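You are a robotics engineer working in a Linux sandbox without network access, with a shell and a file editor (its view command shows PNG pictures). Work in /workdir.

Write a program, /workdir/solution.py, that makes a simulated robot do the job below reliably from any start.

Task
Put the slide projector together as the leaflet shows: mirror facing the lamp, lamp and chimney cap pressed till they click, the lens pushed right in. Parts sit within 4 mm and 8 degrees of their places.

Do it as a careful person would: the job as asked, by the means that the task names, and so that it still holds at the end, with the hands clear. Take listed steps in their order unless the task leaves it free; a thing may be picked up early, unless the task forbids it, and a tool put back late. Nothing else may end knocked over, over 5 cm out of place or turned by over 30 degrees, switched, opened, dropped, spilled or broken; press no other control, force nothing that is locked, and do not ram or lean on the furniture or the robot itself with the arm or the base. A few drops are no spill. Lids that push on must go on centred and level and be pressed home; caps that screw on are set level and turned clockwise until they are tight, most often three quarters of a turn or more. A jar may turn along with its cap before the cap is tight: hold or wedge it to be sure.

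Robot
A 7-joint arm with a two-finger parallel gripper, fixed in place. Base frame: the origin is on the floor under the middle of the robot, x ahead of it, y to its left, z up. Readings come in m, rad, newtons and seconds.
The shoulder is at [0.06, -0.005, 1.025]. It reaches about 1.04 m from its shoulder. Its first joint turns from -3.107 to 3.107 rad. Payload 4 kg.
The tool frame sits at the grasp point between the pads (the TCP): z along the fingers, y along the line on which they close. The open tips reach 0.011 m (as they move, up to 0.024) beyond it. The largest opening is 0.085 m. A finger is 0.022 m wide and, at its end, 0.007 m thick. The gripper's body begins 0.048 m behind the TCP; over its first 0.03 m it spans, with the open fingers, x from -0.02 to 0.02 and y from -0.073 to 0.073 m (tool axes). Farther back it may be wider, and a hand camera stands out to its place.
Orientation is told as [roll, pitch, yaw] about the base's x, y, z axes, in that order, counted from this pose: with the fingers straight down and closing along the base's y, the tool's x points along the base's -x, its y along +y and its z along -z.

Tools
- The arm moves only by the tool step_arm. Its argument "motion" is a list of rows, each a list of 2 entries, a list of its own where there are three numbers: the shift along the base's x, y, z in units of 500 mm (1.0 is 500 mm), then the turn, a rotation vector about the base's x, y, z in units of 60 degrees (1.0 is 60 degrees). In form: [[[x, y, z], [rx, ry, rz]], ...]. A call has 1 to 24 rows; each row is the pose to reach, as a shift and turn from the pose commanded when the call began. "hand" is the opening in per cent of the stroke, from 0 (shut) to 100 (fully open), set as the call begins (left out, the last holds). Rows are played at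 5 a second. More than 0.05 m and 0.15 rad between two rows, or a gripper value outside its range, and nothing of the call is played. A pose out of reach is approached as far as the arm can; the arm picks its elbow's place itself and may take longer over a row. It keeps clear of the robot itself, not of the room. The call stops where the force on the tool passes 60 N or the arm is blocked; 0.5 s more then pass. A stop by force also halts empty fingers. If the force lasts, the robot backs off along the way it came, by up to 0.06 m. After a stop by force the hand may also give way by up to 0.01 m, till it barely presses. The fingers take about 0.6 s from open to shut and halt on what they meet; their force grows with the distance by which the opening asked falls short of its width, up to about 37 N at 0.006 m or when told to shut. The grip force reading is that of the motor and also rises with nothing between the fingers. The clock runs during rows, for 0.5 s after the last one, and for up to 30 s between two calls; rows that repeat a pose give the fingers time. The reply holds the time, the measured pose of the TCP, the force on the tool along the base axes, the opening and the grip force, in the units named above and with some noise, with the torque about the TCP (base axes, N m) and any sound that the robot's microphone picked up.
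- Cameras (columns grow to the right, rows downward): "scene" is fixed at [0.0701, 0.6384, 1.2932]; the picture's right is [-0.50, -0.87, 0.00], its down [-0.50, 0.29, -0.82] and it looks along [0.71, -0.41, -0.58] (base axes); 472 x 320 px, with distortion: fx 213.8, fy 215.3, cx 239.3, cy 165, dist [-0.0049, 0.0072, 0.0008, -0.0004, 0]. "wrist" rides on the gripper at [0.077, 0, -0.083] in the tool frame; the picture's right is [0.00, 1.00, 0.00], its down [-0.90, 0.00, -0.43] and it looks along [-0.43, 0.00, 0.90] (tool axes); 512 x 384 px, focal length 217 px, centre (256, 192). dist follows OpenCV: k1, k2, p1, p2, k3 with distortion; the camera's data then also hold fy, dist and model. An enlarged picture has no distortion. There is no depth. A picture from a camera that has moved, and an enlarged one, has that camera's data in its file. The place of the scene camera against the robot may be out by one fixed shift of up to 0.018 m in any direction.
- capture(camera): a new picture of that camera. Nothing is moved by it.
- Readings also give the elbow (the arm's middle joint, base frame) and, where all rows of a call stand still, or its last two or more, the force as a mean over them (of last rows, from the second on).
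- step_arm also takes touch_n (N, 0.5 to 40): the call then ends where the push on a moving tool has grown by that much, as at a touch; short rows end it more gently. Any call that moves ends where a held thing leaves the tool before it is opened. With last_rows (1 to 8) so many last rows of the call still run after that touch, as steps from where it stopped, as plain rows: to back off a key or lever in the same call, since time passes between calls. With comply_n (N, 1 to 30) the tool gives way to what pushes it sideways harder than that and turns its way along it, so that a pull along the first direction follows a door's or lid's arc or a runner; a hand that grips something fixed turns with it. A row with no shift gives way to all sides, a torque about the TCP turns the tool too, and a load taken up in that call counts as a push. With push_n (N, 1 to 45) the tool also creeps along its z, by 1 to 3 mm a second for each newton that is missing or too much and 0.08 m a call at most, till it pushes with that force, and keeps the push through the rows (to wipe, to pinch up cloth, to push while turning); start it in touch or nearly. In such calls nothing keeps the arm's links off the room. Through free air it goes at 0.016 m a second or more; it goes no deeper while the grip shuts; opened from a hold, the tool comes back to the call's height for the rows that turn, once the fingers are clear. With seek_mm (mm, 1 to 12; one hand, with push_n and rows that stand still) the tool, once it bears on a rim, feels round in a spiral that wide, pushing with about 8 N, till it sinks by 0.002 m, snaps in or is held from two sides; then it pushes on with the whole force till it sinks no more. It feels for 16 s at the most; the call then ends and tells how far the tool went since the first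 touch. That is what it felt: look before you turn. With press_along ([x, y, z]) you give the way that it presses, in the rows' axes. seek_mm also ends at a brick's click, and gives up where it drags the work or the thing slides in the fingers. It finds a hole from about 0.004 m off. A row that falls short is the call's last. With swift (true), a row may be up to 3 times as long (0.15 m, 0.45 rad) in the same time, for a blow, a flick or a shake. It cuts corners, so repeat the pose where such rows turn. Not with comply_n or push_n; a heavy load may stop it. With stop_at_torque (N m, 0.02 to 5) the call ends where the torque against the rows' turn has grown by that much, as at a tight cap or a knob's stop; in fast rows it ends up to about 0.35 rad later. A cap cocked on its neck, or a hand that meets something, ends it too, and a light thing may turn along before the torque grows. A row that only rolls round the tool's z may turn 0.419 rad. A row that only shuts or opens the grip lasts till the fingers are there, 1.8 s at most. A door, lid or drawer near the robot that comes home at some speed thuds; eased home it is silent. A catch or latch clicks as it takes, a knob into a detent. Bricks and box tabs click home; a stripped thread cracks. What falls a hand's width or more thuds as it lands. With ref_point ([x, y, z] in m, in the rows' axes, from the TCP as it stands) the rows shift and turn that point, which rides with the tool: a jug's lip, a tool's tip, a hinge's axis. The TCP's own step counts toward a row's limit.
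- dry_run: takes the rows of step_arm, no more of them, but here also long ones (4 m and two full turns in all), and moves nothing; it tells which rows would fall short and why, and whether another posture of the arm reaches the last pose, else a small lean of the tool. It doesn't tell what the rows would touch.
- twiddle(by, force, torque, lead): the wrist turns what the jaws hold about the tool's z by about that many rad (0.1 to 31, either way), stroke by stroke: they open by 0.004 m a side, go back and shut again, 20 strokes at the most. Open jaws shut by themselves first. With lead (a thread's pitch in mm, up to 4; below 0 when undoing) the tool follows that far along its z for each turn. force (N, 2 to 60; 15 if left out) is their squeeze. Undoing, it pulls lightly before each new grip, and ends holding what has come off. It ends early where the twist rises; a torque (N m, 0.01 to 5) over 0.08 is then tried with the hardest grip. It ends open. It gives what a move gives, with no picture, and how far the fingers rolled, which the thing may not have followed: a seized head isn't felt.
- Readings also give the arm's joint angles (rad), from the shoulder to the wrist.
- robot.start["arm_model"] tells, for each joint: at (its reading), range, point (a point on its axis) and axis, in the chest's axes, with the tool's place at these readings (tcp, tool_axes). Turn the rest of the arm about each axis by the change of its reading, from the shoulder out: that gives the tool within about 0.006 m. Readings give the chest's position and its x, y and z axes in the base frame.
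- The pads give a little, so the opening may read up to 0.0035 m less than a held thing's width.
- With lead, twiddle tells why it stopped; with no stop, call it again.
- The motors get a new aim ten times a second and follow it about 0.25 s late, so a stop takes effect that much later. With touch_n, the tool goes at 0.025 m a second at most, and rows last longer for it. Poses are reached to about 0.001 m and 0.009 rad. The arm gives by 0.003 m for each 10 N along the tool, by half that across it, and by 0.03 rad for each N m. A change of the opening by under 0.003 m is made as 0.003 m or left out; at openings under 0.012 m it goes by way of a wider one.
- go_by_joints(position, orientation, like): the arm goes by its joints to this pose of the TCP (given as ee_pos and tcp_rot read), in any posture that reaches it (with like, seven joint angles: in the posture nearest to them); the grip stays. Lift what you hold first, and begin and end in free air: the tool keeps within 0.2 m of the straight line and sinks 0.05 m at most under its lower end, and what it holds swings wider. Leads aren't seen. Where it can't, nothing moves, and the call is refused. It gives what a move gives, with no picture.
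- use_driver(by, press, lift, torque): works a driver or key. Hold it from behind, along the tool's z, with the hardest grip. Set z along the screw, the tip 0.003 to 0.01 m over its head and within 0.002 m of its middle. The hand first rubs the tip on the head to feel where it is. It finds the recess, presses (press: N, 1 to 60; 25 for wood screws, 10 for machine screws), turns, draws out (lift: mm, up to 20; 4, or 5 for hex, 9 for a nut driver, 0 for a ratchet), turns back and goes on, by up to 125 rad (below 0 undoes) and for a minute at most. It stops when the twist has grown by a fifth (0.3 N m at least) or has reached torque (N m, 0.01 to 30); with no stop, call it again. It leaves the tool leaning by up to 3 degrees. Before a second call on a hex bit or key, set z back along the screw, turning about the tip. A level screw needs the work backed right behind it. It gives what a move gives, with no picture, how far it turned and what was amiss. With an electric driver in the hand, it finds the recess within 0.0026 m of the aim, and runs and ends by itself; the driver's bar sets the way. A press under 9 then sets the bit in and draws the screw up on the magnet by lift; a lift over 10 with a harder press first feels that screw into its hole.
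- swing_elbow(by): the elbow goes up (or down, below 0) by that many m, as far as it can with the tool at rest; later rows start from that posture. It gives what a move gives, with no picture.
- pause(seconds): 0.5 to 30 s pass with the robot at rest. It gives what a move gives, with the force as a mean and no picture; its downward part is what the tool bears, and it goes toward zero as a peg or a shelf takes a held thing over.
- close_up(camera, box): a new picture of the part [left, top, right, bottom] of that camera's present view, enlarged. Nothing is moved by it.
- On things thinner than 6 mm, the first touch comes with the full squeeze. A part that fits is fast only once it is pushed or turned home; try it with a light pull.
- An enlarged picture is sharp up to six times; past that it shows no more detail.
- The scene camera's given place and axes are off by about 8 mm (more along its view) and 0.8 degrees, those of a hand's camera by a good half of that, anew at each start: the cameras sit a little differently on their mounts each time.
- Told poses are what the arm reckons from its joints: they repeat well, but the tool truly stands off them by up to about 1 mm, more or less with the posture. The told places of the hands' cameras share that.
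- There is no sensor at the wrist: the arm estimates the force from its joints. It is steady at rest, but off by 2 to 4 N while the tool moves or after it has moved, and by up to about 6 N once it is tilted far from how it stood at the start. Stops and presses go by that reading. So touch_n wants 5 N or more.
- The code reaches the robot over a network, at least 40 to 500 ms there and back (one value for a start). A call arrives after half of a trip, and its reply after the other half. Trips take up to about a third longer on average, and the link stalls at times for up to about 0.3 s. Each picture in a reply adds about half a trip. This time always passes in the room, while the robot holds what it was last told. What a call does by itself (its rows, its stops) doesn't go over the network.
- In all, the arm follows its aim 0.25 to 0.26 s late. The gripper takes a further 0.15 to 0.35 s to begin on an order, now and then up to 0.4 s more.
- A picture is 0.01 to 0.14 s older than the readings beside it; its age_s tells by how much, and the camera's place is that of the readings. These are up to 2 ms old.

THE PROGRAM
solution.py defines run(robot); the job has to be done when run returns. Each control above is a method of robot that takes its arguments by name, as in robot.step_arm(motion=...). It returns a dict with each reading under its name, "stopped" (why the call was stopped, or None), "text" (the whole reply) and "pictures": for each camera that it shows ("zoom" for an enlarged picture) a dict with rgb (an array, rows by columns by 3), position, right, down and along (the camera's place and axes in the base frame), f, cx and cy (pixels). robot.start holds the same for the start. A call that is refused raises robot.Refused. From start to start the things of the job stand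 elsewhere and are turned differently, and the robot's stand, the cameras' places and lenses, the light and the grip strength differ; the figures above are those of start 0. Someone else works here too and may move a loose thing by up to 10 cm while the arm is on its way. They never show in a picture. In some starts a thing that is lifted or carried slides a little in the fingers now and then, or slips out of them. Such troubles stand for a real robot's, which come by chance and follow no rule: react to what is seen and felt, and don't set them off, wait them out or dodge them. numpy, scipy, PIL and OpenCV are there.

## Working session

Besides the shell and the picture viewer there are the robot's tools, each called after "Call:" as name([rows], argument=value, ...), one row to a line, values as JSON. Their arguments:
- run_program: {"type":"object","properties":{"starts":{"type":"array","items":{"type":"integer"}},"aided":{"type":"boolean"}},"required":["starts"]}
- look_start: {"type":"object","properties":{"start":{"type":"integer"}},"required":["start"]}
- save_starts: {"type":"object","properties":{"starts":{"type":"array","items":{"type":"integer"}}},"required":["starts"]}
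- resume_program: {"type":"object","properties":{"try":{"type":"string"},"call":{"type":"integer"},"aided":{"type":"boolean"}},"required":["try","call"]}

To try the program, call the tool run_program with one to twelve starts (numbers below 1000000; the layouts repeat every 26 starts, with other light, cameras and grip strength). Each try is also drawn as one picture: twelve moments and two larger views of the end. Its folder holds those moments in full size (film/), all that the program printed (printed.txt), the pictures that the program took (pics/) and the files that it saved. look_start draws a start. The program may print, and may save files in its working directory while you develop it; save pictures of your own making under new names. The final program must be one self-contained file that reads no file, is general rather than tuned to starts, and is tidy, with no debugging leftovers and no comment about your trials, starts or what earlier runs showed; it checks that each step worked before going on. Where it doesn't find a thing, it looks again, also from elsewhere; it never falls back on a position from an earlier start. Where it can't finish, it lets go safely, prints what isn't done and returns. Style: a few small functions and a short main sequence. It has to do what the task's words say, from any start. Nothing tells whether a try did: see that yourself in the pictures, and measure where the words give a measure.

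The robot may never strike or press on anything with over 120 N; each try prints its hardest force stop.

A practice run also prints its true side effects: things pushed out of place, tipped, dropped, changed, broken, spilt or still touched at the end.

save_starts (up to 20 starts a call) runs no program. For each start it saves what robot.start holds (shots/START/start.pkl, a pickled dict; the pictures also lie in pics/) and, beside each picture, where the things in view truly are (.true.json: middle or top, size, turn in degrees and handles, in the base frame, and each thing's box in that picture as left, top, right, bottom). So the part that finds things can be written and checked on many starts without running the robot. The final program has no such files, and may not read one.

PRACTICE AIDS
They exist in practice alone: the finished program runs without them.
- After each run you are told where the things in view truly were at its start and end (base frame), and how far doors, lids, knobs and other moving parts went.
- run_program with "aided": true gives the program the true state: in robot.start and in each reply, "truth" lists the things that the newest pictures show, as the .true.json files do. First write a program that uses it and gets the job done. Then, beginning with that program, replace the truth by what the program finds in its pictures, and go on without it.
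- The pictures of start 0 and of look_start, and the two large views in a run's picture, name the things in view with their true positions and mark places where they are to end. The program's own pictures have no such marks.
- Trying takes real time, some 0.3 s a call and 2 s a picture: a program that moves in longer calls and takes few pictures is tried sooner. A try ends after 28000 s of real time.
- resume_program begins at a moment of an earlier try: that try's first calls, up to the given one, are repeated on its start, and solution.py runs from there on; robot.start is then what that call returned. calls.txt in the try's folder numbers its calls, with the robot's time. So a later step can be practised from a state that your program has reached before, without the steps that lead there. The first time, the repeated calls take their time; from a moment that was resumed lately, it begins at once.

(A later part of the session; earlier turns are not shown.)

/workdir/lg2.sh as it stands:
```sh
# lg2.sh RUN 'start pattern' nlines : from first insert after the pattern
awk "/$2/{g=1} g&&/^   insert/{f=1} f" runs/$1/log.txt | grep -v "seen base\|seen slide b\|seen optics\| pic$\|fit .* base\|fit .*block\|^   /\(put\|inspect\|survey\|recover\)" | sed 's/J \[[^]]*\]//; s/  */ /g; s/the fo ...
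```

```bash
cd /workdir; sh lg2.sh 036_start56 '== lens' 75 | tail -61 | grep -v "find \(base\|leaflet\|optics\)\|#[0-9]* [0-9.]*s \([0-9]*\|go_by_joints\) \[" | cut -c1-150; grep -A3 "#85 " runs/036_start67/log.txt | cut -c1-400; grep "#8[4-7] \|^8[5-7]" runs/036_start67/calls.txt | cut -c1-500
```

```text
 #269 592.7s swing_elbow by=0.2 [370.7 43.1 919.4] [-16. 15. -31.] F [-0.6 -0.2 -1.3] w 53.1 out of reach, approached as far as the arm can: row 1
 fit 0.43 [ 0.6 -0.3 -0. -0.1 -0.3 0.2] 86 lens
 seen lens err [1.4 1. 0.5] yaw -4.0 tilt 89.5/2 0.1s
 #271 595.1s 2 hand=62.7 [370.7 43.1 919.4] [-16. 15. -31.] F [-0.6 -0.1 -1.3] w 53.1 
 #272 599.3s 4 touch_n=14 [370.4 43.8 836.4] [-16. 15. -31.] F [-1. -1.5 -0.2] w 53.1 
 fit 0.47 [-0.1 -0. 0. 0. 0.1 0. ] 85 lens
 seen lens err [1.3 1. 0.6] yaw -3.8 tilt 89.4/2 0.1s
 #274 602.1s 3 touch_n=10 [366.7 37.2 807.1] [-16. 15. -31.] F [-0.2 -2.1 -1.6] w 53.1 
 #275 604.1s 2 hand=0.0 [366.7 37.2 807.3] [-16. 15. -31.] F [-0.1 -2.2 -0.9] w 39.9 
 /pick 
 put
 fit 0.53 [-1.1 -0.7 1.6 -0.2 0.4 0.7] 76 lens
 hold lens slid [-0.3 -1.8 0.5] err [-0.7 1.5 0.9] .4] yaw 17.6 tilt 89.6/3
 #280 616.5s 4 touch_n=14 [326.6 58.4 808.7] [-16. 14. -31.] F [ 0.1 -1.2 -1.7] w 39.9 
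 fit 0.60 [-0.7 -1.2 0.9 -0.4 0.3 1.3] 159 lens
 hold lens slid [-0.1 -1.8 0.2] err [-0.6 1.3 0.6] ] yaw 115.5 tilt 90.1/3
 #282 618.3s 2 touch_n=8 [331.3 55.8 808. ] [-16. 15. -30.] F [-0.1 -0.1 -1.5] w 39.9 
 insert
 #283 621.1s 3 touch_n=7 [368.2 36.3 807.7] [-16. 15. -30.] F [-2.1 -0.8 -1.1] w 39.9 stopped in row 3: 
 #284 622.2s 2 touch_n=10 [368.2 36.2 807.8] [-16. 15. -30.] F [-5.9 2.5 -0.4] w 39.9 
 /insert [1. 1. 0.7]
 #285 624.0s 2 hand=63.2 [368.2 36.2 807.7] [-16. 15. -30.] F [-1.7 -0.4 -1.2] w 54.4 
 inspect
 fit 0.50 [-1.6 0.5 -0.6 0.4 0.6 0.1] 67 lens
 fit 0.48 [-0.6 0.2 -0.2 0.2 0.3 0.3] 75 lens
 fit 0.65 [ 0.1 -1.3 -2.9 1.6 -0.4 -0.3] 66 lens
 seen lens err [ 1. -0.7 -2.8] yaw -47.2 tilt 88.9/6 0.4s
 !! TROUBLE the lens sits askew
 PRINT Trouble: the lens sits askew
 recover
 survey
 #290 631.9s 2 hand=100.0 [ 506.1 62.8 1075.2] [ 0. 0. -28.] F [-0.9 -1.1 -1.4] w 85.3 
 find slide block 0 True 0.18 level err [ 1.3 0.7 -4.6] yaw 0.0 tilt 0.1/0 0.2s
 find lens 1 False 0.11 7.9s
 !! TROUBLE the lens is not in sight
 PRINT Trouble: the lens is not in sight
 recover
 survey
 #302 661.4s 2 hand=100.0 [ 448.7 228.3 1075. ] [ 0. -0. -150.] F [0.2 0.5 0. ] w 85.3 
  #85 247.9s 2 push_n=10 seek_mm=4 [475.9  95.4 813.6] [  2.   1. -86.] F [10.9 -1.5  5.7] w 50.0 J [-0.   0.6 -0.3  1.9  0.3  0.6  1.1] the tool went since the first touch: [-0.0035, -0.0028, 0.0004]
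   /insert [ 3.5 -0.4  2.4]
  #86 250.0s 2 hand=75.0 [476.2  95.4 813.7] [  2.   1. -86.] F [-0.7  0.5 -0.5] w 63.5 J [-0.   0.6 -0.3  1.9  0.3  0.6  1.1]
  #87 251.8s 5 [464.9  96.1 847.7] [  1.   1. -86.] F [-1.4  3.  -2.3] w 63.5 J [-0.1  0.5 -0.4  1.9  0.3  0.7  1.2]
85 247.9 s step_arm
86 250.0 s step_arm
87 251.8 s step_arm
```

```bash
cd /workdir && ls && wc -l src/*.py && cat mk.sh && cat ed.py
```

```text
__pycache__
a.txt
ag.py
be.py
cl.py
cm.py
col.py
col2.py
cr.py
data.py
dbg.py
dbg1.py
dl.sh
dm.py
drop.py
drop2.py
e1.py
e10.py
e11.py
e12.py
e13.py
e14.py
e2.py
e3.py
e4.py
e5.py
e6.py
e7.py
e8.py
e9.py
ed.py
fr.py
grip0.py
hx.py
ih.py
ih0.pkl
ih1.pkl
jp.py
kin.py
le.py
le2.py
lg.sh
lg2.sh
lib.py
lib0.py
lib1.py
m1.png
m14.png
m2.png
m32.png
mb.png
mc.png
meas.py
meas2.py
meas3.py
meas4.py
meas5.py
meas6.py
meas7.py
meas8.py
meas9.py
mh.png
mk.sh
ml.png
mo.png
mont.py
mount13.pkl
ms.png
o1.txt
o2.txt
ortho.py
pa.txt
pb.txt
pf.py
pics
pt.py
runs
shots
sk.py
sl.py
solution.py
src
start0
sv.py
t1.py
t2.py
t3.py
t3b.py
t4.py
t5.py
t6.py
t7.py
t8.py
t9.py
tab.py
tab2.py
tab3.py
v0.pkl
v1.pkl
vis0.py
vt.py
wd.py
z1.py
z2.py
z3.py
  217 src/a_geom.py
   76 src/b_models.py
  308 src/c_vision.py
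  130 src/d_arm.py
  171 src/e_kit.py
  222 src/f_scene.py
  145 src/g_plan.py
  424 src/h_steps.py
 1693 total
cat src/[a-h]_*.py "$@" > solution.py; python3 -m py_compile solution.py
def sub(f,a,b):
    f=f if '.' in f else __import__('glob').glob(f'src/{f}_*.py')[0]
    s=open(f).read(); assert s.count(a)==1,(f,s.count(a),a); open(f,'w').write(s.replace(a,b))
def between(f,a,b,new):
    f=f if '.' in f else __import__('glob').glob(f'src/{f}_*.py')[0]
    s=open(f).read(); i=s.index(a); j=s.index(b,i+1) if b else len(s); open(f,'w').write(s[:i]+new+s[j:])
```

```bash
cd /workdir && cat src/h_steps.py
```

```text
# ---------------------------------------------------------------- doing the work

ATTEMPTS, MOVES, ROUNDS = 8, 6, 3
STAGES = 5, 7, 8, 11  # after how many parts the work is looked over
NEAR_BOX, PAD_BOX = [96, 84, 416, 324], [128, 192, 384, 384]
LOOKOUTS = [(520, -270, 1230, 20), (640, -180, 1250, 32), (640, 180, 1250, 32), (520, 270, 1230, 20)]


class Builder:
    """Looks at the table and handles the parts."""

    def __init__(self, robot):
        self.robot, self.arm, self.scene = robot, Arm(robot), Scene()
        self.camera = Camera(robot.start["pictures"]["wrist"], self.arm.pose)
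        self.sample, self.taken_at, self.whim, self.pulls = None, None, 0, 0

    @property
    def held(self):
        return next((part for part in self.scene.parts if part.holder is self.arm), None)

    @property
    def load(self):
        """The bodies that move with the tool, in its frame."""
        held = [(self.held.shape, self.held.place)] if self.held else []
        return [(hand(round(self.arm.width)), np.eye(4))] + held

    def picture(self, box=None):
        if box:
            return self.robot.close_up(camera="wrist", box=box)["pictures"]["zoom"]
        return self.robot.capture(camera="wrist")["pictures"]["wrist"]

    def view(self, picture, held=()):
        """A picture with the gripper and these held bodies blanked out."""
        view = View(self.camera, picture)
        return view.without(solids_of(carried([(gripper(round(self.arm.width)), np.eye(4)), *held], view.tool)))

    def look(self, box=NEAR_BOX):
        view = self.view(self.picture(box))
        self.arm.pose = view.tool
        return view

    def travel(self, goal):
        """Goes to a pose by a clear way, the last stretch gently."""
        *vias, goal = route(self.arm.aim, goal, self.load, self.scene.standing())
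        if norm((goal - (vias or [self.arm.aim])[-1])[:3, 3]) > 120:
            vias.append(glide((vias or [self.arm.aim])[-1], goal, 10)[-8])
        if vias:
            self.arm.move(*vias)
        self.arm.move(goal, touch_n=14)

    def viewpoint(self, T, thing):
        """The first pose at or round T from which the thing shows well, or else the best."""
        scene, sights = self.scene, []
        view = self.sample.without(solids_of([(gripper(round(self.arm.width)), self.sample.tool)]))
        shifts = [0 * X] + [gap * side for gap in (50, 100, 160) for side in circle(8)]
        for yaw, shift in product((0, 50, -50, 100, -100), shifts):
            tool = nudge(T, np.r_[shift, yaw * DEG * Z])
            if not sights or (slack(tool) > 0.1 and clearance(carried(self.load, tool), scene.standing()) > 15):
                others = carried(self.load[1:], tool) + scene.standing(thing)
                sights.append((visibility(view.seen_from(tool), scene.group(thing), thing.pose, others), tool))
                if sights[-1][0] > 0.15 * thing.shape.size:
                    break
        return max(sights, key=lambda sight: sight[0])[1]

    def fly(self, T):
        self.arm.move(*route(self.arm.aim, T, self.load, self.scene.standing()))

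    def hover(self, T, thing):
        """Goes high over a pose, or to where the thing shows better, and looks round."""
        over = above(T, self.load, self.scene.standing())
        self.fly(self.viewpoint(over, thing.carriers[-2]) if thing else over)
        self.arm.raise_elbow()
        view = self.look(None)
        self.scene.watch(view)
        if thing:
            self.scene.track(view, thing)
        return view

    def survey(self):
        """Looks over the whole table from above; gives the views."""
        if not self.held:
            self.arm.grip(FULL_OPENING)
        pictures = []
        for *place, lean in LOOKOUTS:
            place = place + self.whim * RANDOM.uniform(-40, 40, 3)
            tool = facing(place, lean, 180) @ pose(-self.camera.told[:3, 3])
            if not pictures:
                self.arm.swing_to(tool)
            self.arm.move(tool)
            pictures.append(self.picture())
        self.camera.balance(pictures)
        self.sample = View(self.camera, pictures[0])
        return [self.view(picture, self.load[1:]) for picture in pictures]

    def look_round(self, point, box=None):
        """Views of what is round a point, from three sides."""
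        views, depth = [], max(apply(T, shape.corners)[:, 2].max() for shape, T in self.load)
        for yaw in (100, 180, 260):
            tools = [facing(point, lean, yaw) @ pose(-(130 + depth) * Z) for lean in (10, 20, 30, 40, 50)]
            tool = next((tool for tool in tools if slack(tool) > 0.15), None)
            if tool is not None:
                self.fly(above(tool, self.load, self.scene.standing()))
                views.append(self.view(self.picture(box), self.load[1:]))
        return views

    def take_stock(self, views):
        """Finds whatever has moved or is missing, looking closely where a part was last seen."""
        scene = self.scene
        scene.check(views)
        for thing in sorted(scene.things, key=lambda thing: -thing.shape.size):
            if not thing.holder:
                close = self.look_round((*thing.middle[:2], TABLE + 50)) if thing.fallen else []
                needed = thing is scene.base or any(thing in part.carriers for part in scene.parts)
                if not scene.find(views + close, thing) and needed:
                    raise Trouble(f"the {thing.name} is not in sight")

    def get_bearings(self):
        """Finds the camera's true place on the hand, and everything on the table."""
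        scene, views = self.scene, self.survey()
        pad_view = View(self.camera, self.picture(PAD_BOX))
        find_pads(pad_view)
        scene.map_table(views)
        scene.find(views, scene.leaflet)
        if not scene.find(views, scene.base):
            raise Trouble("the base is not in sight")
        close = self.look_round(apply(scene.base.pose, DECK * Z), NEAR_BOX)
        scene.base.settle(calibrate(pad_view, views + close, scene.base.pose))
        for view in close:
            scene.track(view, scene.base)
        self.take_stock(views)

    def best_move(self, part, start, seats, firm):
        """The easiest move of the part into one of the seats, from where it is or from another seat."""
        options = holds(part.grips, firm)
        if start is self.held:
            start, options = None, [Hold(inv(part.place), self.arm.width, 0)]
        return choose(part.shape, options, start, seats, self.scene.standing(part), self.whim)

    def stopovers(self, part):
        """Seats in which the part can be put down to be taken anew: in its packing, then on the table."""
        scene = self.scene
        yield part.packing.turns((0, 180)) if part.packing and part.packing.holder.holder else []
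        rests = [rest for rest in (resting(part.shape, turn) for turn in ANY_SIDE) if steady(part.shape, rest)]
        rests = sorted(rests, key=lambda rest: -rest[2, :3] @ part.pose[2, :3])[:1 if part.settled else 2]
        yield [Seat(scene.table, pose(spot) @ turned(Z, yaw) @ rest)
               for spot in scene.free_spots(part) for yaw in ROUND[::2] for rest in rests]

    def plan(self, part, firm):
        """The part's next move: home, or to a stopover from which it can get home, or at least to lie flat."""
        goals = part.home.release.turns(part.twins)
        direct = self.best_move(part, part, goals, firm)
        if direct:
            return direct
        for seats in self.stopovers(part):
            moves = [move for seat in seats if (move := self.best_move(part, part, [seat], firm))]
            useful = [move._replace(cost=move.cost + 2 * onward.cost) for move in moves
                      if (onward := self.best_move(part, move.seat, goals, firm))]
            if useful:
                return min(useful, key=lambda move: move.cost)
            goals = goals + [seat for seat in seats if seat.depth and self.best_move(part, seat, goals, firm)]
        return None if firm or part.settled else min(moves, key=lambda move: move.cost, default=None)

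    def grasp(self, thing, hold):
        """Closes the fingers on a thing with this hold."""
        arm, scene, up = self.arm, self.scene, approach(thing.pose @ hold.tool)

        def tool(gap):
            return pose(gap * up) @ thing.pose @ hold.tool

        self.hover(tool(30), thing)
        arm.grip(opening(tool(0), hold.width, scene.standing()) or openings(hold.width)[-1])
        self.travel(tool(30))
        scene.track(self.look(), thing)
        flat = thing.middle[2] < TABLE + 3  # then the fingertips have to brush the table
        arm.move(tool(22), tool(-2 * flat), touch_n=10)
        arm.grip(0)

    def let_go(self, *but):
        """Opens the fingers as far as there is room, and draws them off."""
        arm = self.arm
        arm.grip(opening(arm.pose, arm.width, self.scene.standing(*but)) or openings(arm.width)[-1])
        arm.move(pose(40 * approach(arm.pose)) @ arm.aim, stride=12)

    def pick(self, part, hold):
        """Takes the part with this hold and lifts it clear."""
        arm, scene = self.arm, self.scene
        self.grasp(part, hold)
        if abs(arm.width - hold.width) > 1.5 + 0.08 * hold.width:
            self.let_go(part)
            raise part.astray("is not between the fingers")
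        out, part.holder, part.place, self.taken_at = part.out, arm, inv(hold.tool), arm.aim
        gap = way_out(part.shape, part.pose, hold, out, scene.standing()) or 45
        arm.move(pose(gap * out) @ arm.aim, stride=8)

    def put_back(self):
        """Lowers whatever the fingers hold to where they took it, and lets go."""
        arm, part = self.arm, self.held
        self.travel(raised(self.taken_at, 70))
        arm.reach(self.taken_at, touch_n=6)
        part.lose()
        self.let_go()

    def check_hold(self, views, expected):
        """Sees how far the part has slipped in the fingers, by views that have different things behind it."""
        views, down = [view.seen_from(np.eye(4)) for view in views], -self.taken_at[2, :3]
        shape, lever, sag = self.held.shape, expected[:3, 3], pose(turn=np.arctan2(down[0], down[2]) * Y)
        slid = fit(views, shape, expected, spread((0.7, 0.3, 2.5), (0.5, 0.7, 0.5), sag, lever), widths=(1, 3))
        swung = fit(views, shape, expected, spread((4, 0.3, 4), (0.5, 8, 0.5), sag, lever), widths=(1, 2))
        seen = swung if swung.agreement > slid.agreement + 0.2 else slid
        if views[1:] and seen.agreement < 0.24:
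            self.put_back()
            raise Trouble("the part has turned in the fingers")
        self.held.place = seen.pose

    def put(self, part, seat):
        """Carries the held part to a seat, pushes it in and lets go."""
        arm, scene = self.arm, self.scene

        def tool(gap):
            return pose(gap * seat.out) @ seat.pose @ inv(part.place)

        holder = seat.holder if seat.depth else None
        gap = way_out(part.shape, seat.pose, Hold(inv(part.place), arm.width, 0), seat.out, scene.standing())
        if not gap:
            raise Trouble(f"the {part.name} has shifted in the fingers")
        gripped, views = part.place, [self.hover(tool(gap), holder)]
        self.check_hold(views, gripped)
        self.travel(tool(gap))
        views.append(self.look())
        self.check_hold(views, gripped)
        if holder:
            scene.track(views[-1], holder)
        arm.move(tool(seat.depth + 4), touch_n=8)
        self.insert(part, seat)
        part.settle(part.pose if seat.depth else seat.pose, seat.holder)
        part.level = part.shape is not LENS or seat.depth > 0
        self.let_go(part)

    def insert(self, part, seat):
        """Pushes the held part into the seat, feeling for the way in if it lands on the rim."""
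        arm, out = self.arm, seat.out

        def gap():
            return (part.pose - seat.pose)[:3, 3] @ out

        def advance(force):
            arm.reach(pose(-(gap() + 2) * out) @ arm.aim, touch_n=force)

        def home():
            return arm.clicks > clicks or gap() < (-9 if part.clicks else 0.3)

        clicks, halfway = arm.clicks, max(seat.depth / 2, 3)
        advance(7)
        if not seat.depth:
            return
        if gap() > halfway:
            arm.push(-out, 10, rows=2, seek_mm=4)
        if gap() < halfway and not part.crown:
            advance(part.force)
        elif gap() < halfway:
            lever = norm(np.cross(apply(part.pose, part.crown) - arm.pose[:3, 3], out))
            arm.press(-out, 10 if lever > 45 else min(part.force, 30), home)
        part.clicked = part.clicks and arm.clicks > clicks
        if not (part.clicked or -9 - seat.fall < gap() < halfway):
            arm.move(pose((seat.depth + 15 - gap()) * out) @ arm.aim, stride=8)
            raise Trouble(f"the {part.name} does not go in")

    def hold_on(self, thing, grip):
        """The easiest hold with this grip on a thing that stays where it is."""
        options = holds((grip,))
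        costs = strain(thing.pose @ [hold.tool for hold in options]) + [hold.cost for hold in options]
        for i in np.argsort(costs)[:np.isfinite(costs).sum()]:
            if opening(thing.pose @ options[i].tool, grip.width, self.scene.standing()):
                return options[i]
        raise Trouble(f"the fingers cannot get at the {thing.name}")

    def press(self, part):
        """Presses a part home with the shut fingertips."""
        arm, scene = self.arm, self.scene
        hold = self.hold_on(part, Grip(tuple(part.crown + 3 * Z), 0, 0, ROUND))
        arm.grip(0)
        self.travel(raised(part.pose @ hold.tool, 20))
        scene.track(self.look(), part.holder)
        arm.move(raised(part.pose @ hold.tool, 8))
        arm.reach(raised(arm.aim, -35), touch_n=6)
        clicks, home = arm.clicks, apply(part.home.pose, part.crown)[2]

        def proud():
            return apply(arm.pose, gripper(0).corners)[:, 2].min() - home

        arm.press(-Z, part.force, lambda: arm.clicks > clicks if part.clicks else proud() < 1)
        part.clicked |= arm.clicks > clicks
        part.settle(raised(part.pose, proud() - part.misfit[1]))
        arm.move(raised(arm.aim, 40), stride=12)
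        if not part.entered:
            raise part.astray("is not under the fingers")
        self.inspect(part)

    def far_off(self, part, pulls):
        """Whether the part's home is near the end of the reach, and the base may be drawn in once more."""
        return not self.held and self.pulls < pulls and norm((part.home.pose[:3, 3] - SHOULDER)[:2]) > 680

    def draw_base_nearer(self):
        """Slides the base a little towards the robot by its standard."""
        arm, base = self.arm, self.scene.base
        self.pulls += 1
        self.grasp(base, self.hold_on(base, Grip((108, 0, 76), 51.2, 8, ACROSS)))
        place = inv(arm.pose) @ base.pose
        arm.move(pose(-26 * turned(Z, azimuth(base.pose[:3, 3]))[:3, 0]) @ arm.aim, stride=4)
        base.settle(pose((arm.pose @ place - base.pose)[:3, 3] * (1, 1, 0)) @ base.pose)
        self.let_go(base)
        self.hover(arm.aim, base)

    def inspect(self, part):
        """Sees how a part sits in its home."""
        view, home = self.look(), part.nearest_home.pose
        self.scene.track(view, part.holder)
        guesses = [home, pose(part.misfit[1] * part.out) @ home, part.pose]
        self.scene.follow([view], part, guesses, spread((0.7, 0.7, 1.5), 1.5, home), 0.1)

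    def advance(self, part):
        """Takes a part a step nearer to its home."""
        if self.arm.bent_back and not self.held:
            self.rise()
            self.arm.swing_to(facing(self.arm.aim[:3, 3], 0, 180))
        move = self.plan(part, True) or (not self.far_off(part, 2) and self.plan(part, False))
        if not move and self.far_off(part, 5 if self.whim else 2):
            return self.draw_base_nearer()
        if not move and self.held:
            self.put_back()
        if not move:
            raise part.astray("cannot be brought home from where it is")
        if not self.held:
            self.pick(part, move.hold)
        self.put(part, move.seat)
        if move.seat.holder is part.home.holder:
            self.inspect(part)
            if not part.entered:
                raise part.astray("sits askew")

    def install(self, part):
        """Brings one part home."""
        for _ in range(MOVES):
            if not part.entered:
                self.advance(part)
        if part.entered and not part.seated:
            (self.press if part.crown else self.advance)(part)
        if not part.seated:
            raise Trouble(f"the {part.name} is not right home")
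        part.place = part.nearest_home.place

    def rise(self):
        """Takes the hand up and out of the work."""
        arm, obstacles = self.arm, self.scene.standing()
        try:
            over = above(arm.aim, self.load, obstacles, 40) if obstacles else arm.aim
        except Trouble:
            over = raised(arm.aim, 100)
        arm.reach(over)
        place = SHOULDER + 450 * turned(Z, azimuth(arm.aim[:3, 3]))[:3, 0] + 50 * Z
        arm.move(pose(place, lean_and_yaw(arm.aim)[1] * Z) @ DOWN)

    def recover(self, attempt):
        """Looks afresh at what the hand holds and where everything is; now and then it tries a new grip."""
        if self.held:
            self.arm.grip(0)
            if self.arm.width < 1.5:
                self.held.lose()
            elif attempt % 3 == 0:
                self.put_back()
        self.rise()
        if self.scene.top is not None:
            self.take_stock(self.survey())

    def persist(self, step, *args):
        """Does a step, and after a trouble looks round and tries it again in another way."""
        for attempt in range(ATTEMPTS):
            self.whim = min(0.3 * max(attempt - 1, 0), 1)
            try:
                if attempt:
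                    self.recover(attempt)
                return step(*args)
            except (Trouble, ValueError, self.robot.Refused) as trouble:
                print(f"Trouble: {trouble}")
        raise Trouble("it failed too often")

    def look_over(self):
        """Checks from three sides that what has been put in is still there, and right home."""
        scene, views = self.scene, self.look_round(apply(self.scene.base.pose, DECK * Z))
        self.take_stock(views)
        for part in scene.parts:
            if part.holder is part.home.holder:
                home = part.nearest_home.pose
                scene.follow(views, part, [home], spread((0.5, 0.5, 1.2), 0.8, home), 0)

    def assemble(self, parts):
        """Puts in those of the parts that are not home, till a look over the work finds that all are."""
        for _ in range(ROUNDS):
            for part in parts:
                if not part.seated:
                    self.persist(self.install, part)
            self.persist(self.look_over)
            if all(part.seated for part in parts):
                break

    def stand_clear(self):
        """Empties the hand, if need be, and takes it away from the work."""
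        for step in [self.put_back] * bool(self.held) + [self.rise]:
            with suppress(Trouble, self.robot.Refused):
                step()


def run(robot):
    builder = Builder(robot)
    parts = builder.scene.parts
    with suppress(Trouble):
        builder.persist(builder.get_bearings)
        for count in STAGES:
            builder.assemble(parts[:count])
    builder.stand_clear()
    left = ", ".join(part.name for part in parts if not part.seated)
    print(f"Not in place: {left}." if left else "The projector is put together.")
```

```bash
cd /workdir && cat src/a_geom.py src/d_arm.py
```

```text
"""Assembles the slide projector, guided by the wrist camera.

Lengths are in mm, angles in rad, and poses are 4 x 4 matrices in the robot's base frame.
"""
from collections import namedtuple
from contextlib import suppress
from copy import copy
from dataclasses import dataclass, replace
from functools import lru_cache
from itertools import product
from types import SimpleNamespace

import cv2
import numpy as np
from numpy.linalg import inv, norm
from scipy.ndimage import map_coordinates
from scipy.spatial import ConvexHull
from scipy.spatial.transform import Rotation

X, Y, Z = np.eye(3)
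DEG = np.pi / 180
RANDOM = np.random.default_rng(0)


class Trouble(Exception):
    """A step did not go as it should."""


# ---------------------------------------------------------------- geometry

def pose(shift=(0, 0, 0), turn=(0, 0, 0)):
    """The pose with this shift and this rotation (a rotation vector or a matrix)."""
    T = np.eye(4)
    T[:3, 3] = shift
    T[:3, :3] = Rotation.from_rotvec(turn).as_matrix() if np.ndim(turn) == 1 else turn
    return T


def turned(axis, degrees):
    return pose(turn=axis * degrees * DEG)


def apply(T, points):
    return np.asarray(points) @ T[:3, :3].T + T[:3, 3]


def apply_all(poses, points):
    return np.asarray(points) @ poses[:, :3, :3].transpose(0, 2, 1) + poses[:, None, :3, 3]


def nudge(T, change):
    """T, shifted by change[:3] and turned about its own origin by change[3:]."""
    return pose(T[:3, 3] + change[:3], Rotation.from_rotvec(change[3:]).as_matrix() @ T[:3, :3])


def change(A, B):
    """The nudge that takes A to B."""
    return np.r_[B[:3, 3] - A[:3, 3], Rotation.from_matrix(B[:3, :3] @ A[:3, :3].T).as_rotvec()]


def spread(shift, degrees, frame=np.eye(4), lever=np.zeros(3)):
    """How far a pose may be out, along and about a frame's axes, as columns of nudges.

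    The lever leads from the point about which it turns to its origin.
    """
    sizes, R = np.r_[np.broadcast_to(shift, 3), np.broadcast_to(degrees, 3) * DEG], frame[:3, :3]
    return np.block([[R, np.cross(R.T, lever).T], [0 * R, R]]) * sizes


def scatter(T, freedom, count):
    """T and so many poses round it."""
    nudges = np.vstack([np.zeros(6), RANDOM.normal(size=(count, 6)) @ freedom.T])
    poses = np.repeat(T[None], count + 1, 0)
    poses[:, :3, 3] += nudges[:, :3]
    poses[:, :3, :3] = Rotation.from_rotvec(nudges[:, 3:]).as_matrix() @ T[:3, :3]
    return poses


def unit(v):
    return v / np.maximum(norm(v, axis=-1, keepdims=True), 1e-9)


def span(size, middle=0):
    return middle - size / 2, middle + size / 2


# The ranges of log(red / green), log(blue / green) and log(green), relative to the table top.
COLOURS = np.array([
    ((-0.05, 0.08), (-0.25, 0.12), (-0.5, 0.5)),
    ((-0.24, -0.08), (0.12, 0.45), (-1.4, -0.25)),
    ((-0.05, 0.2), (-0.1, 0.45), (-4, -0.9)),
    ((-0.08, 0.08), (0.16, 0.4), (-0.45, 1)),
    ((-0.08, 0.08), (0.12, 0.4), (-0.8, 1)),
    ((0.05, 0.6), (-1.5, -0.25), (-1.4, 0.5)),
    ((-1.5, -0.24), (-0.5, 0.1), (-1.5, 0.3)),
    ((0.45, 3), (-0.4, 0.5), (-2.5, 0)),
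    ((0.11, 0.35), (-0.3, 0.15), (-1, 0.2)),
    ((-9, 9), (-9, 9), (-9, 9))])
BARE, SLATE, BLACK, WHITE, STEEL, GOLD, GREEN, RED, WOOD, ANY = range(len(COLOURS))

# A convex solid. Each row of its edges holds a point, the edge's direction there, the normals
# of the two faces that meet in it, and its kind: a box's edge, a rim, or a round side's contour.
Solid = namedtuple("Solid", "colour corners planes edges")
EDGE, RIM, CONTOUR = range(3)


def edge_rows(points, along, normal_a, normal_b, kind):
    vectors = np.broadcast_arrays(points, along, normal_a, normal_b)
    return np.column_stack([*vectors, np.full(len(points), kind)])


def line(a, b, normal_a, normal_b, kind=RIM):
    a, b = np.array([a, b], float)
    length = norm(b - a)
    steps = np.linspace(0.8, length - 0.8, max(5, int(length / 2.5)))[:, None]
    return edge_rows(a + steps * unit(b - a), unit(b - a), normal_a, normal_b, kind)


def circle(count, phase=0):
    angles = (np.arange(count) + phase) * 2 * np.pi / count
    return np.column_stack([np.cos(angles), np.sin(angles), np.zeros(count)])


def box(colour, *limits):
    limits, axes, edges = np.sort(np.array(limits, float)), np.eye(3), []
    for k, a, b in product(range(3), (0, 1), (0, 1)):
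        i, j = (k + 1) % 3, (k + 2) % 3
        ends = limits[i, a] * axes[i] + limits[j, b] * axes[j] + np.outer(limits[k], axes[k])
        edges.append(line(*ends, (2 * a - 1) * axes[i], (2 * b - 1) * axes[j], EDGE))
    planes = np.column_stack([np.vstack([axes, -axes]), np.r_[-limits[:, 1], limits[:, 0]]])
    return Solid(colour, np.array(list(product(*limits))), planes, np.vstack(edges))


def lathe(colour, *profile, x=0):
    """The solid that a profile of (radius, z) sweeps round an upright axis at this x."""
    profile, out = np.array(profile, float), circle(48)
    slopes = unit(np.diff(profile, axis=0))
    normals = np.vstack([(0, -1), slopes[:, ::-1] * (1, -1), (0, 1)])

    def swept(v, ring=out):
        return v[0] * ring + v[1] * Z

    edges = [edge_rows(x * X + swept(p), np.cross(Z, out), swept(a), swept(b), RIM if a @ b < 0.64 else CONTOUR)
             for p, a, b in zip(profile, normals, normals[1:])]
    planes = [(0, 0, -1, profile[0, 1]), (0, 0, 1, -profile[-1, 1])]
    for p, q, slope, normal in zip(profile, profile[1:], slopes, normals[1:]):
        sides = [swept(normal, circle(48, phase)) for phase in (-0.5, 0.5)]
        for point in np.linspace(p, q, 2 * max(1, int(norm(q - p) / 2)) + 1)[1::2]:
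            edges.append(edge_rows(x * X + swept(point), swept(slope), *sides, CONTOUR))
        facing, touching = swept(normal, circle(12)), x * X + swept(p, 0.966 * circle(12))
        planes.extend(np.column_stack([facing, -np.sum(facing * touching, 1)]))
    corners = np.vstack([x * X + swept(p) for p in profile])
    return Solid(colour, corners, np.array(planes), np.vstack(edges))


def slot(x, y, z):
    """The rim of an oblong opening in a top face."""
    corners = [(x[0], y[0], z), (x[1], y[0], z), (x[1], y[1], z), (x[0], y[1], z)]
    return np.vstack([line(corners[i - 1], corners[i], Z, Z) for i in range(4)])


def bore(middle, radius, normal):
    """The rim of a round opening."""
    out = circle(48)[:, :2] @ [np.roll(normal, 1), np.cross(normal, np.roll(normal, 1))]
    return edge_rows(middle + radius * out, np.cross(normal, out), normal, normal, RIM)


def placed_edges(T, edges):
    vectors = (edges[:, 3:12].reshape(-1, 3) @ T[:3, :3].T).reshape(-1, 9)
    return np.column_stack([apply(T, edges[:, :3]), vectors, edges[:, 12]])


def placed(T, solid):
    return Solid(solid.colour, apply(T, solid.corners), solid.planes @ inv(T), placed_edges(T, solid.edges))


class Shape:
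    """A body made of convex solids, with the edges that a camera can see on it."""

    def __init__(self, *solids, rims=()):
        self.solids, self.rims = solids, list(rims)
        self.corners = np.vstack([solid.corners for solid in solids])
        self.low, self.high = self.corners.min(0), self.corners.max(0)
        self.middle, self.size = (self.low + self.high) / 2, norm(self.high - self.low)
        edges = np.vstack([solid.edges for solid in solids] + list(rims))
        points, a, b, kind = edges[:, :3], edges[:, 6:9], edges[:, 9:12], edges[:, 12]
        bare = np.min([self.distance(points + 0.2 * d) for d in (a + b, a - b, b - a)], 0) > 0
        self.edges = edges[bare | (kind != EDGE)]
        self.colours = np.array([solid.colour for solid in solids])[self.distances(self.edges[:, :3]).argmin(0)]
        self.cloud = self.edges[np.unique(self.edges[:, :3] // 6, axis=0, return_index=True)[1], :3]

    def distances(self, points):
        """How far the points lie outside each solid (below 0: inside)."""
        return np.array([(points @ solid.planes[:, :3].T + solid.planes[:, 3]).max(1) for solid in self.solids])

    def distance(self, points):
        return self.distances(points).min(0)

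    def hides(self, eye, points):
        """Which of the points the body hides from the eye."""
        hidden, sight = np.zeros(len(points), bool), self.middle - eye
        near = norm(np.cross(unit(points - eye), sight), axis=1) < self.size / 2
        for solid in self.solids if near.any() else ():
            rate = (points - eye) @ solid.planes[:, :3].T + 1e-9
            crossing = -(solid.planes @ np.append(eye, 1) + 0.1) / rate
            enters = np.where(rate < 0, crossing, 0).max(1, initial=0)
            hidden |= enters < np.where(rate > 0, crossing, 1).min(1, initial=1)
        return hidden


def solids_of(bodies):
    """The solids of several bodies, each a shape and its pose."""
    return [placed(T, solid) for shape, T in bodies for solid in shape.solids]


def joined(bodies):
    return Shape(*solids_of(bodies), rims=[placed_edges(T, rim) for shape, T in bodies for rim in shape.rims])


# ---------------------------------------------------------------- moving the arm

SHOULDER, UPPER_ARM, FOREARM, HAND = np.array([60, 0, 1025.0]), 420.8, 314.3, 309.5


def joints(T):
    """The elbow's and the three wrist angles for these tool poses, with the elbow up."""
    wrist = T[..., :3, 3] - HAND * T[..., :3, 2] - SHOULDER
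    bend = (norm(wrist, axis=-1) ** 2 - UPPER_ARM ** 2 - FOREARM ** 2) / (2 * UPPER_ARM * FOREARM)
    elbow = np.arccos(np.clip(bend, -1, 1))
    drop = np.arctan2(UPPER_ARM * np.sin(elbow), FOREARM + UPPER_ARM * np.cos(elbow))[..., None]
    side = unit(np.cross(Z, wrist))
    fore = np.cos(drop) * unit(wrist) + np.sin(drop) * np.cross(side, unit(wrist))
    M = np.stack([np.cross(side, fore), side, fore], -2) @ T[..., :3, :3]
    return (elbow, np.arctan2(M[..., 1, 2], M[..., 0, 2]), np.arccos(np.clip(M[..., 2, 2], -1, 1)),
            np.arctan2(M[..., 2, 1], M[..., 2, 0]))


def slack(T):
    """How far (rad) the arm stays from the limits of its reach; below 0 it is out of reach."""
    elbow, roll, pitch, spin = joints(T)
    return np.min([elbow - 0.3, 2.4 - elbow, 2.4 - abs(roll), pitch - 0.3, 1.95 - pitch, 3 - abs(spin)], 0)


def azimuth(point):
    """The direction from the shoulder to the point, in degrees."""
    return np.arctan2(point[1] - SHOULDER[1], point[0] - SHOULDER[0]) / DEG


def facing(point, lean, yaw):
    """The tool at this point, leant away from the robot and turned about its z, in degrees."""
    return pose(point) @ turned(Z, azimuth(point)) @ turned(Y, -lean) @ turned(Z, yaw) @ DOWN


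def lean_and_yaw(T):
    """The tool's lean from straight down (a rotation vector), and its yaw before leaning."""
    axis = np.cross(-Z, T[:3, 2])
    lean = unit(axis) * np.arctan2(norm(axis), -T[2, 2])
    upright = pose(turn=-lean) @ T @ DOWN
    return lean, np.arctan2(upright[1, 0], upright[0, 0])


def glide(A, B, stride):
    """The poses that lead from A to B, turning the way round that the last joint allows."""
    (lean_a, yaw_a), (lean_b, yaw_b) = lean_and_yaw(A), lean_and_yaw(B)
    shift = B[:3, 3] - A[:3, 3]

    def poses(turn):
        count = max(norm(shift), 280 * (norm(lean_b - lean_a) + abs(turn))) / stride
        return np.array([pose(A[:3, 3] + t * shift, lean_a + t * (lean_b - lean_a))
                         @ pose(turn=(yaw_a + t * turn) * Z) @ DOWN
                         for t in np.linspace(0, 1, int(count) + 2)])

    turn = (yaw_b - yaw_a + np.pi) % (2 * np.pi) - np.pi
    spins = joints(poses(turn))[3]
    return poses(turn + spins[-1] - np.unwrap(spins)[-1])[1:]


def path(poses, stride):
    return np.concatenate([glide(A, B, stride) for A, B in zip(poses, poses[1:])])


class Arm:
    """The robot, in mm and pose matrices."""

    def __init__(self, robot):
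        self.robot, self.clicks = robot, 0
        self.note(robot.start)

    def note(self, reply, aim=None):
        """Notes a reply. The aim is kept where the tool stands on it as nearly as it can."""
        self.reply, self.width = reply, reply["grip_width"] * 1000
        self.clicks += "snap" in str(reply.get("heard"))
        turn = Rotation.from_euler("xyz", reply["tcp_rot"]).as_matrix()
        self.pose = pose(np.array(reply["ee_pos"]) * 1000, turn) @ DOWN
        limit = np.repeat([0.6, 0.005], 3)
        self.aim = self.pose if aim is None else nudge(self.pose, np.clip(change(self.pose, aim), -limit, limit))

    def play(self, poses, **options):
        """Plays one call's rows; tells whether it ran to its end."""
        rows = [change(self.aim, T) for T in poses]
        motion = [[list(row[:3] / 500), list(row[3:] / (60 * DEG))] for row in rows]
        self.note(self.robot.step_arm(motion=motion, **options), poses[-1])
        if "out of reach" in self.reply["text"]:
            raise Trouble("a pose was out of reach")
        return not self.reply["stopped"]

    def reach(self, *goals, stride=40, **options):
        """Goes through the goals in straight lines; tells whether it got there unstopped."""
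        rows = [*path([self.aim, *goals], stride), goals[-1]]
        return all(self.play(part, **options) for part in np.array_split(rows, (len(rows) + 19) // 20))

    def move(self, *goals, **options):
        if not self.reach(*goals, **options):
            raise Trouble(f"the arm stopped: {self.reply['stopped']}")

    def grip(self, opening):
        self.play([self.aim] * 2, hand=float(np.clip(opening / FULL_OPENING * 100, 0, 100)))

    def push(self, direction, force, rows=8, **options):
        self.play([self.aim] * rows, push_n=force, press_along=list(direction), **options)

    def press(self, direction, most, done):
        """Pushes harder and harder till done() or up to this force, and eases off again."""
        force = 0
        while force < most and not done():
            force = min(force + 10, most)
            self.push(direction, force)
        if force > 10:
            self.push(direction, 6, rows=5)

    def swing_to(self, T):
        """Goes to a pose high over the table by the joints, into the posture with the elbow up."""
        elbow, roll, pitch, spin = map(float, joints(T))
        like = [azimuth(T[:3, 3] - HAND * T[:3, 2]) * DEG, 0.3, 0, elbow, roll, pitch, spin]
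        orientation = Rotation.from_matrix((T @ DOWN)[:3, :3]).as_euler("xyz")
        self.note(self.robot.go_by_joints(position=list(T[:3, 3] / 1000), orientation=list(orientation), like=like))

    @property
    def bent_back(self):
        """Whether the wrist has bent through its straight position, which the planning does not expect."""
        return self.reply["joint angles"][5] < 0

    def raise_elbow(self):
        """Brings the elbow back up if it has sunk to one side."""
        side = unit(np.cross(Z, self.pose[:3, 3] - HAND * self.pose[:3, 2] - SHOULDER))
        if abs(side @ (np.array(self.reply["elbow"]) * 1000 - SHOULDER)) > 70:
            self.note(self.robot.swing_elbow(by=0.2), self.aim)
```

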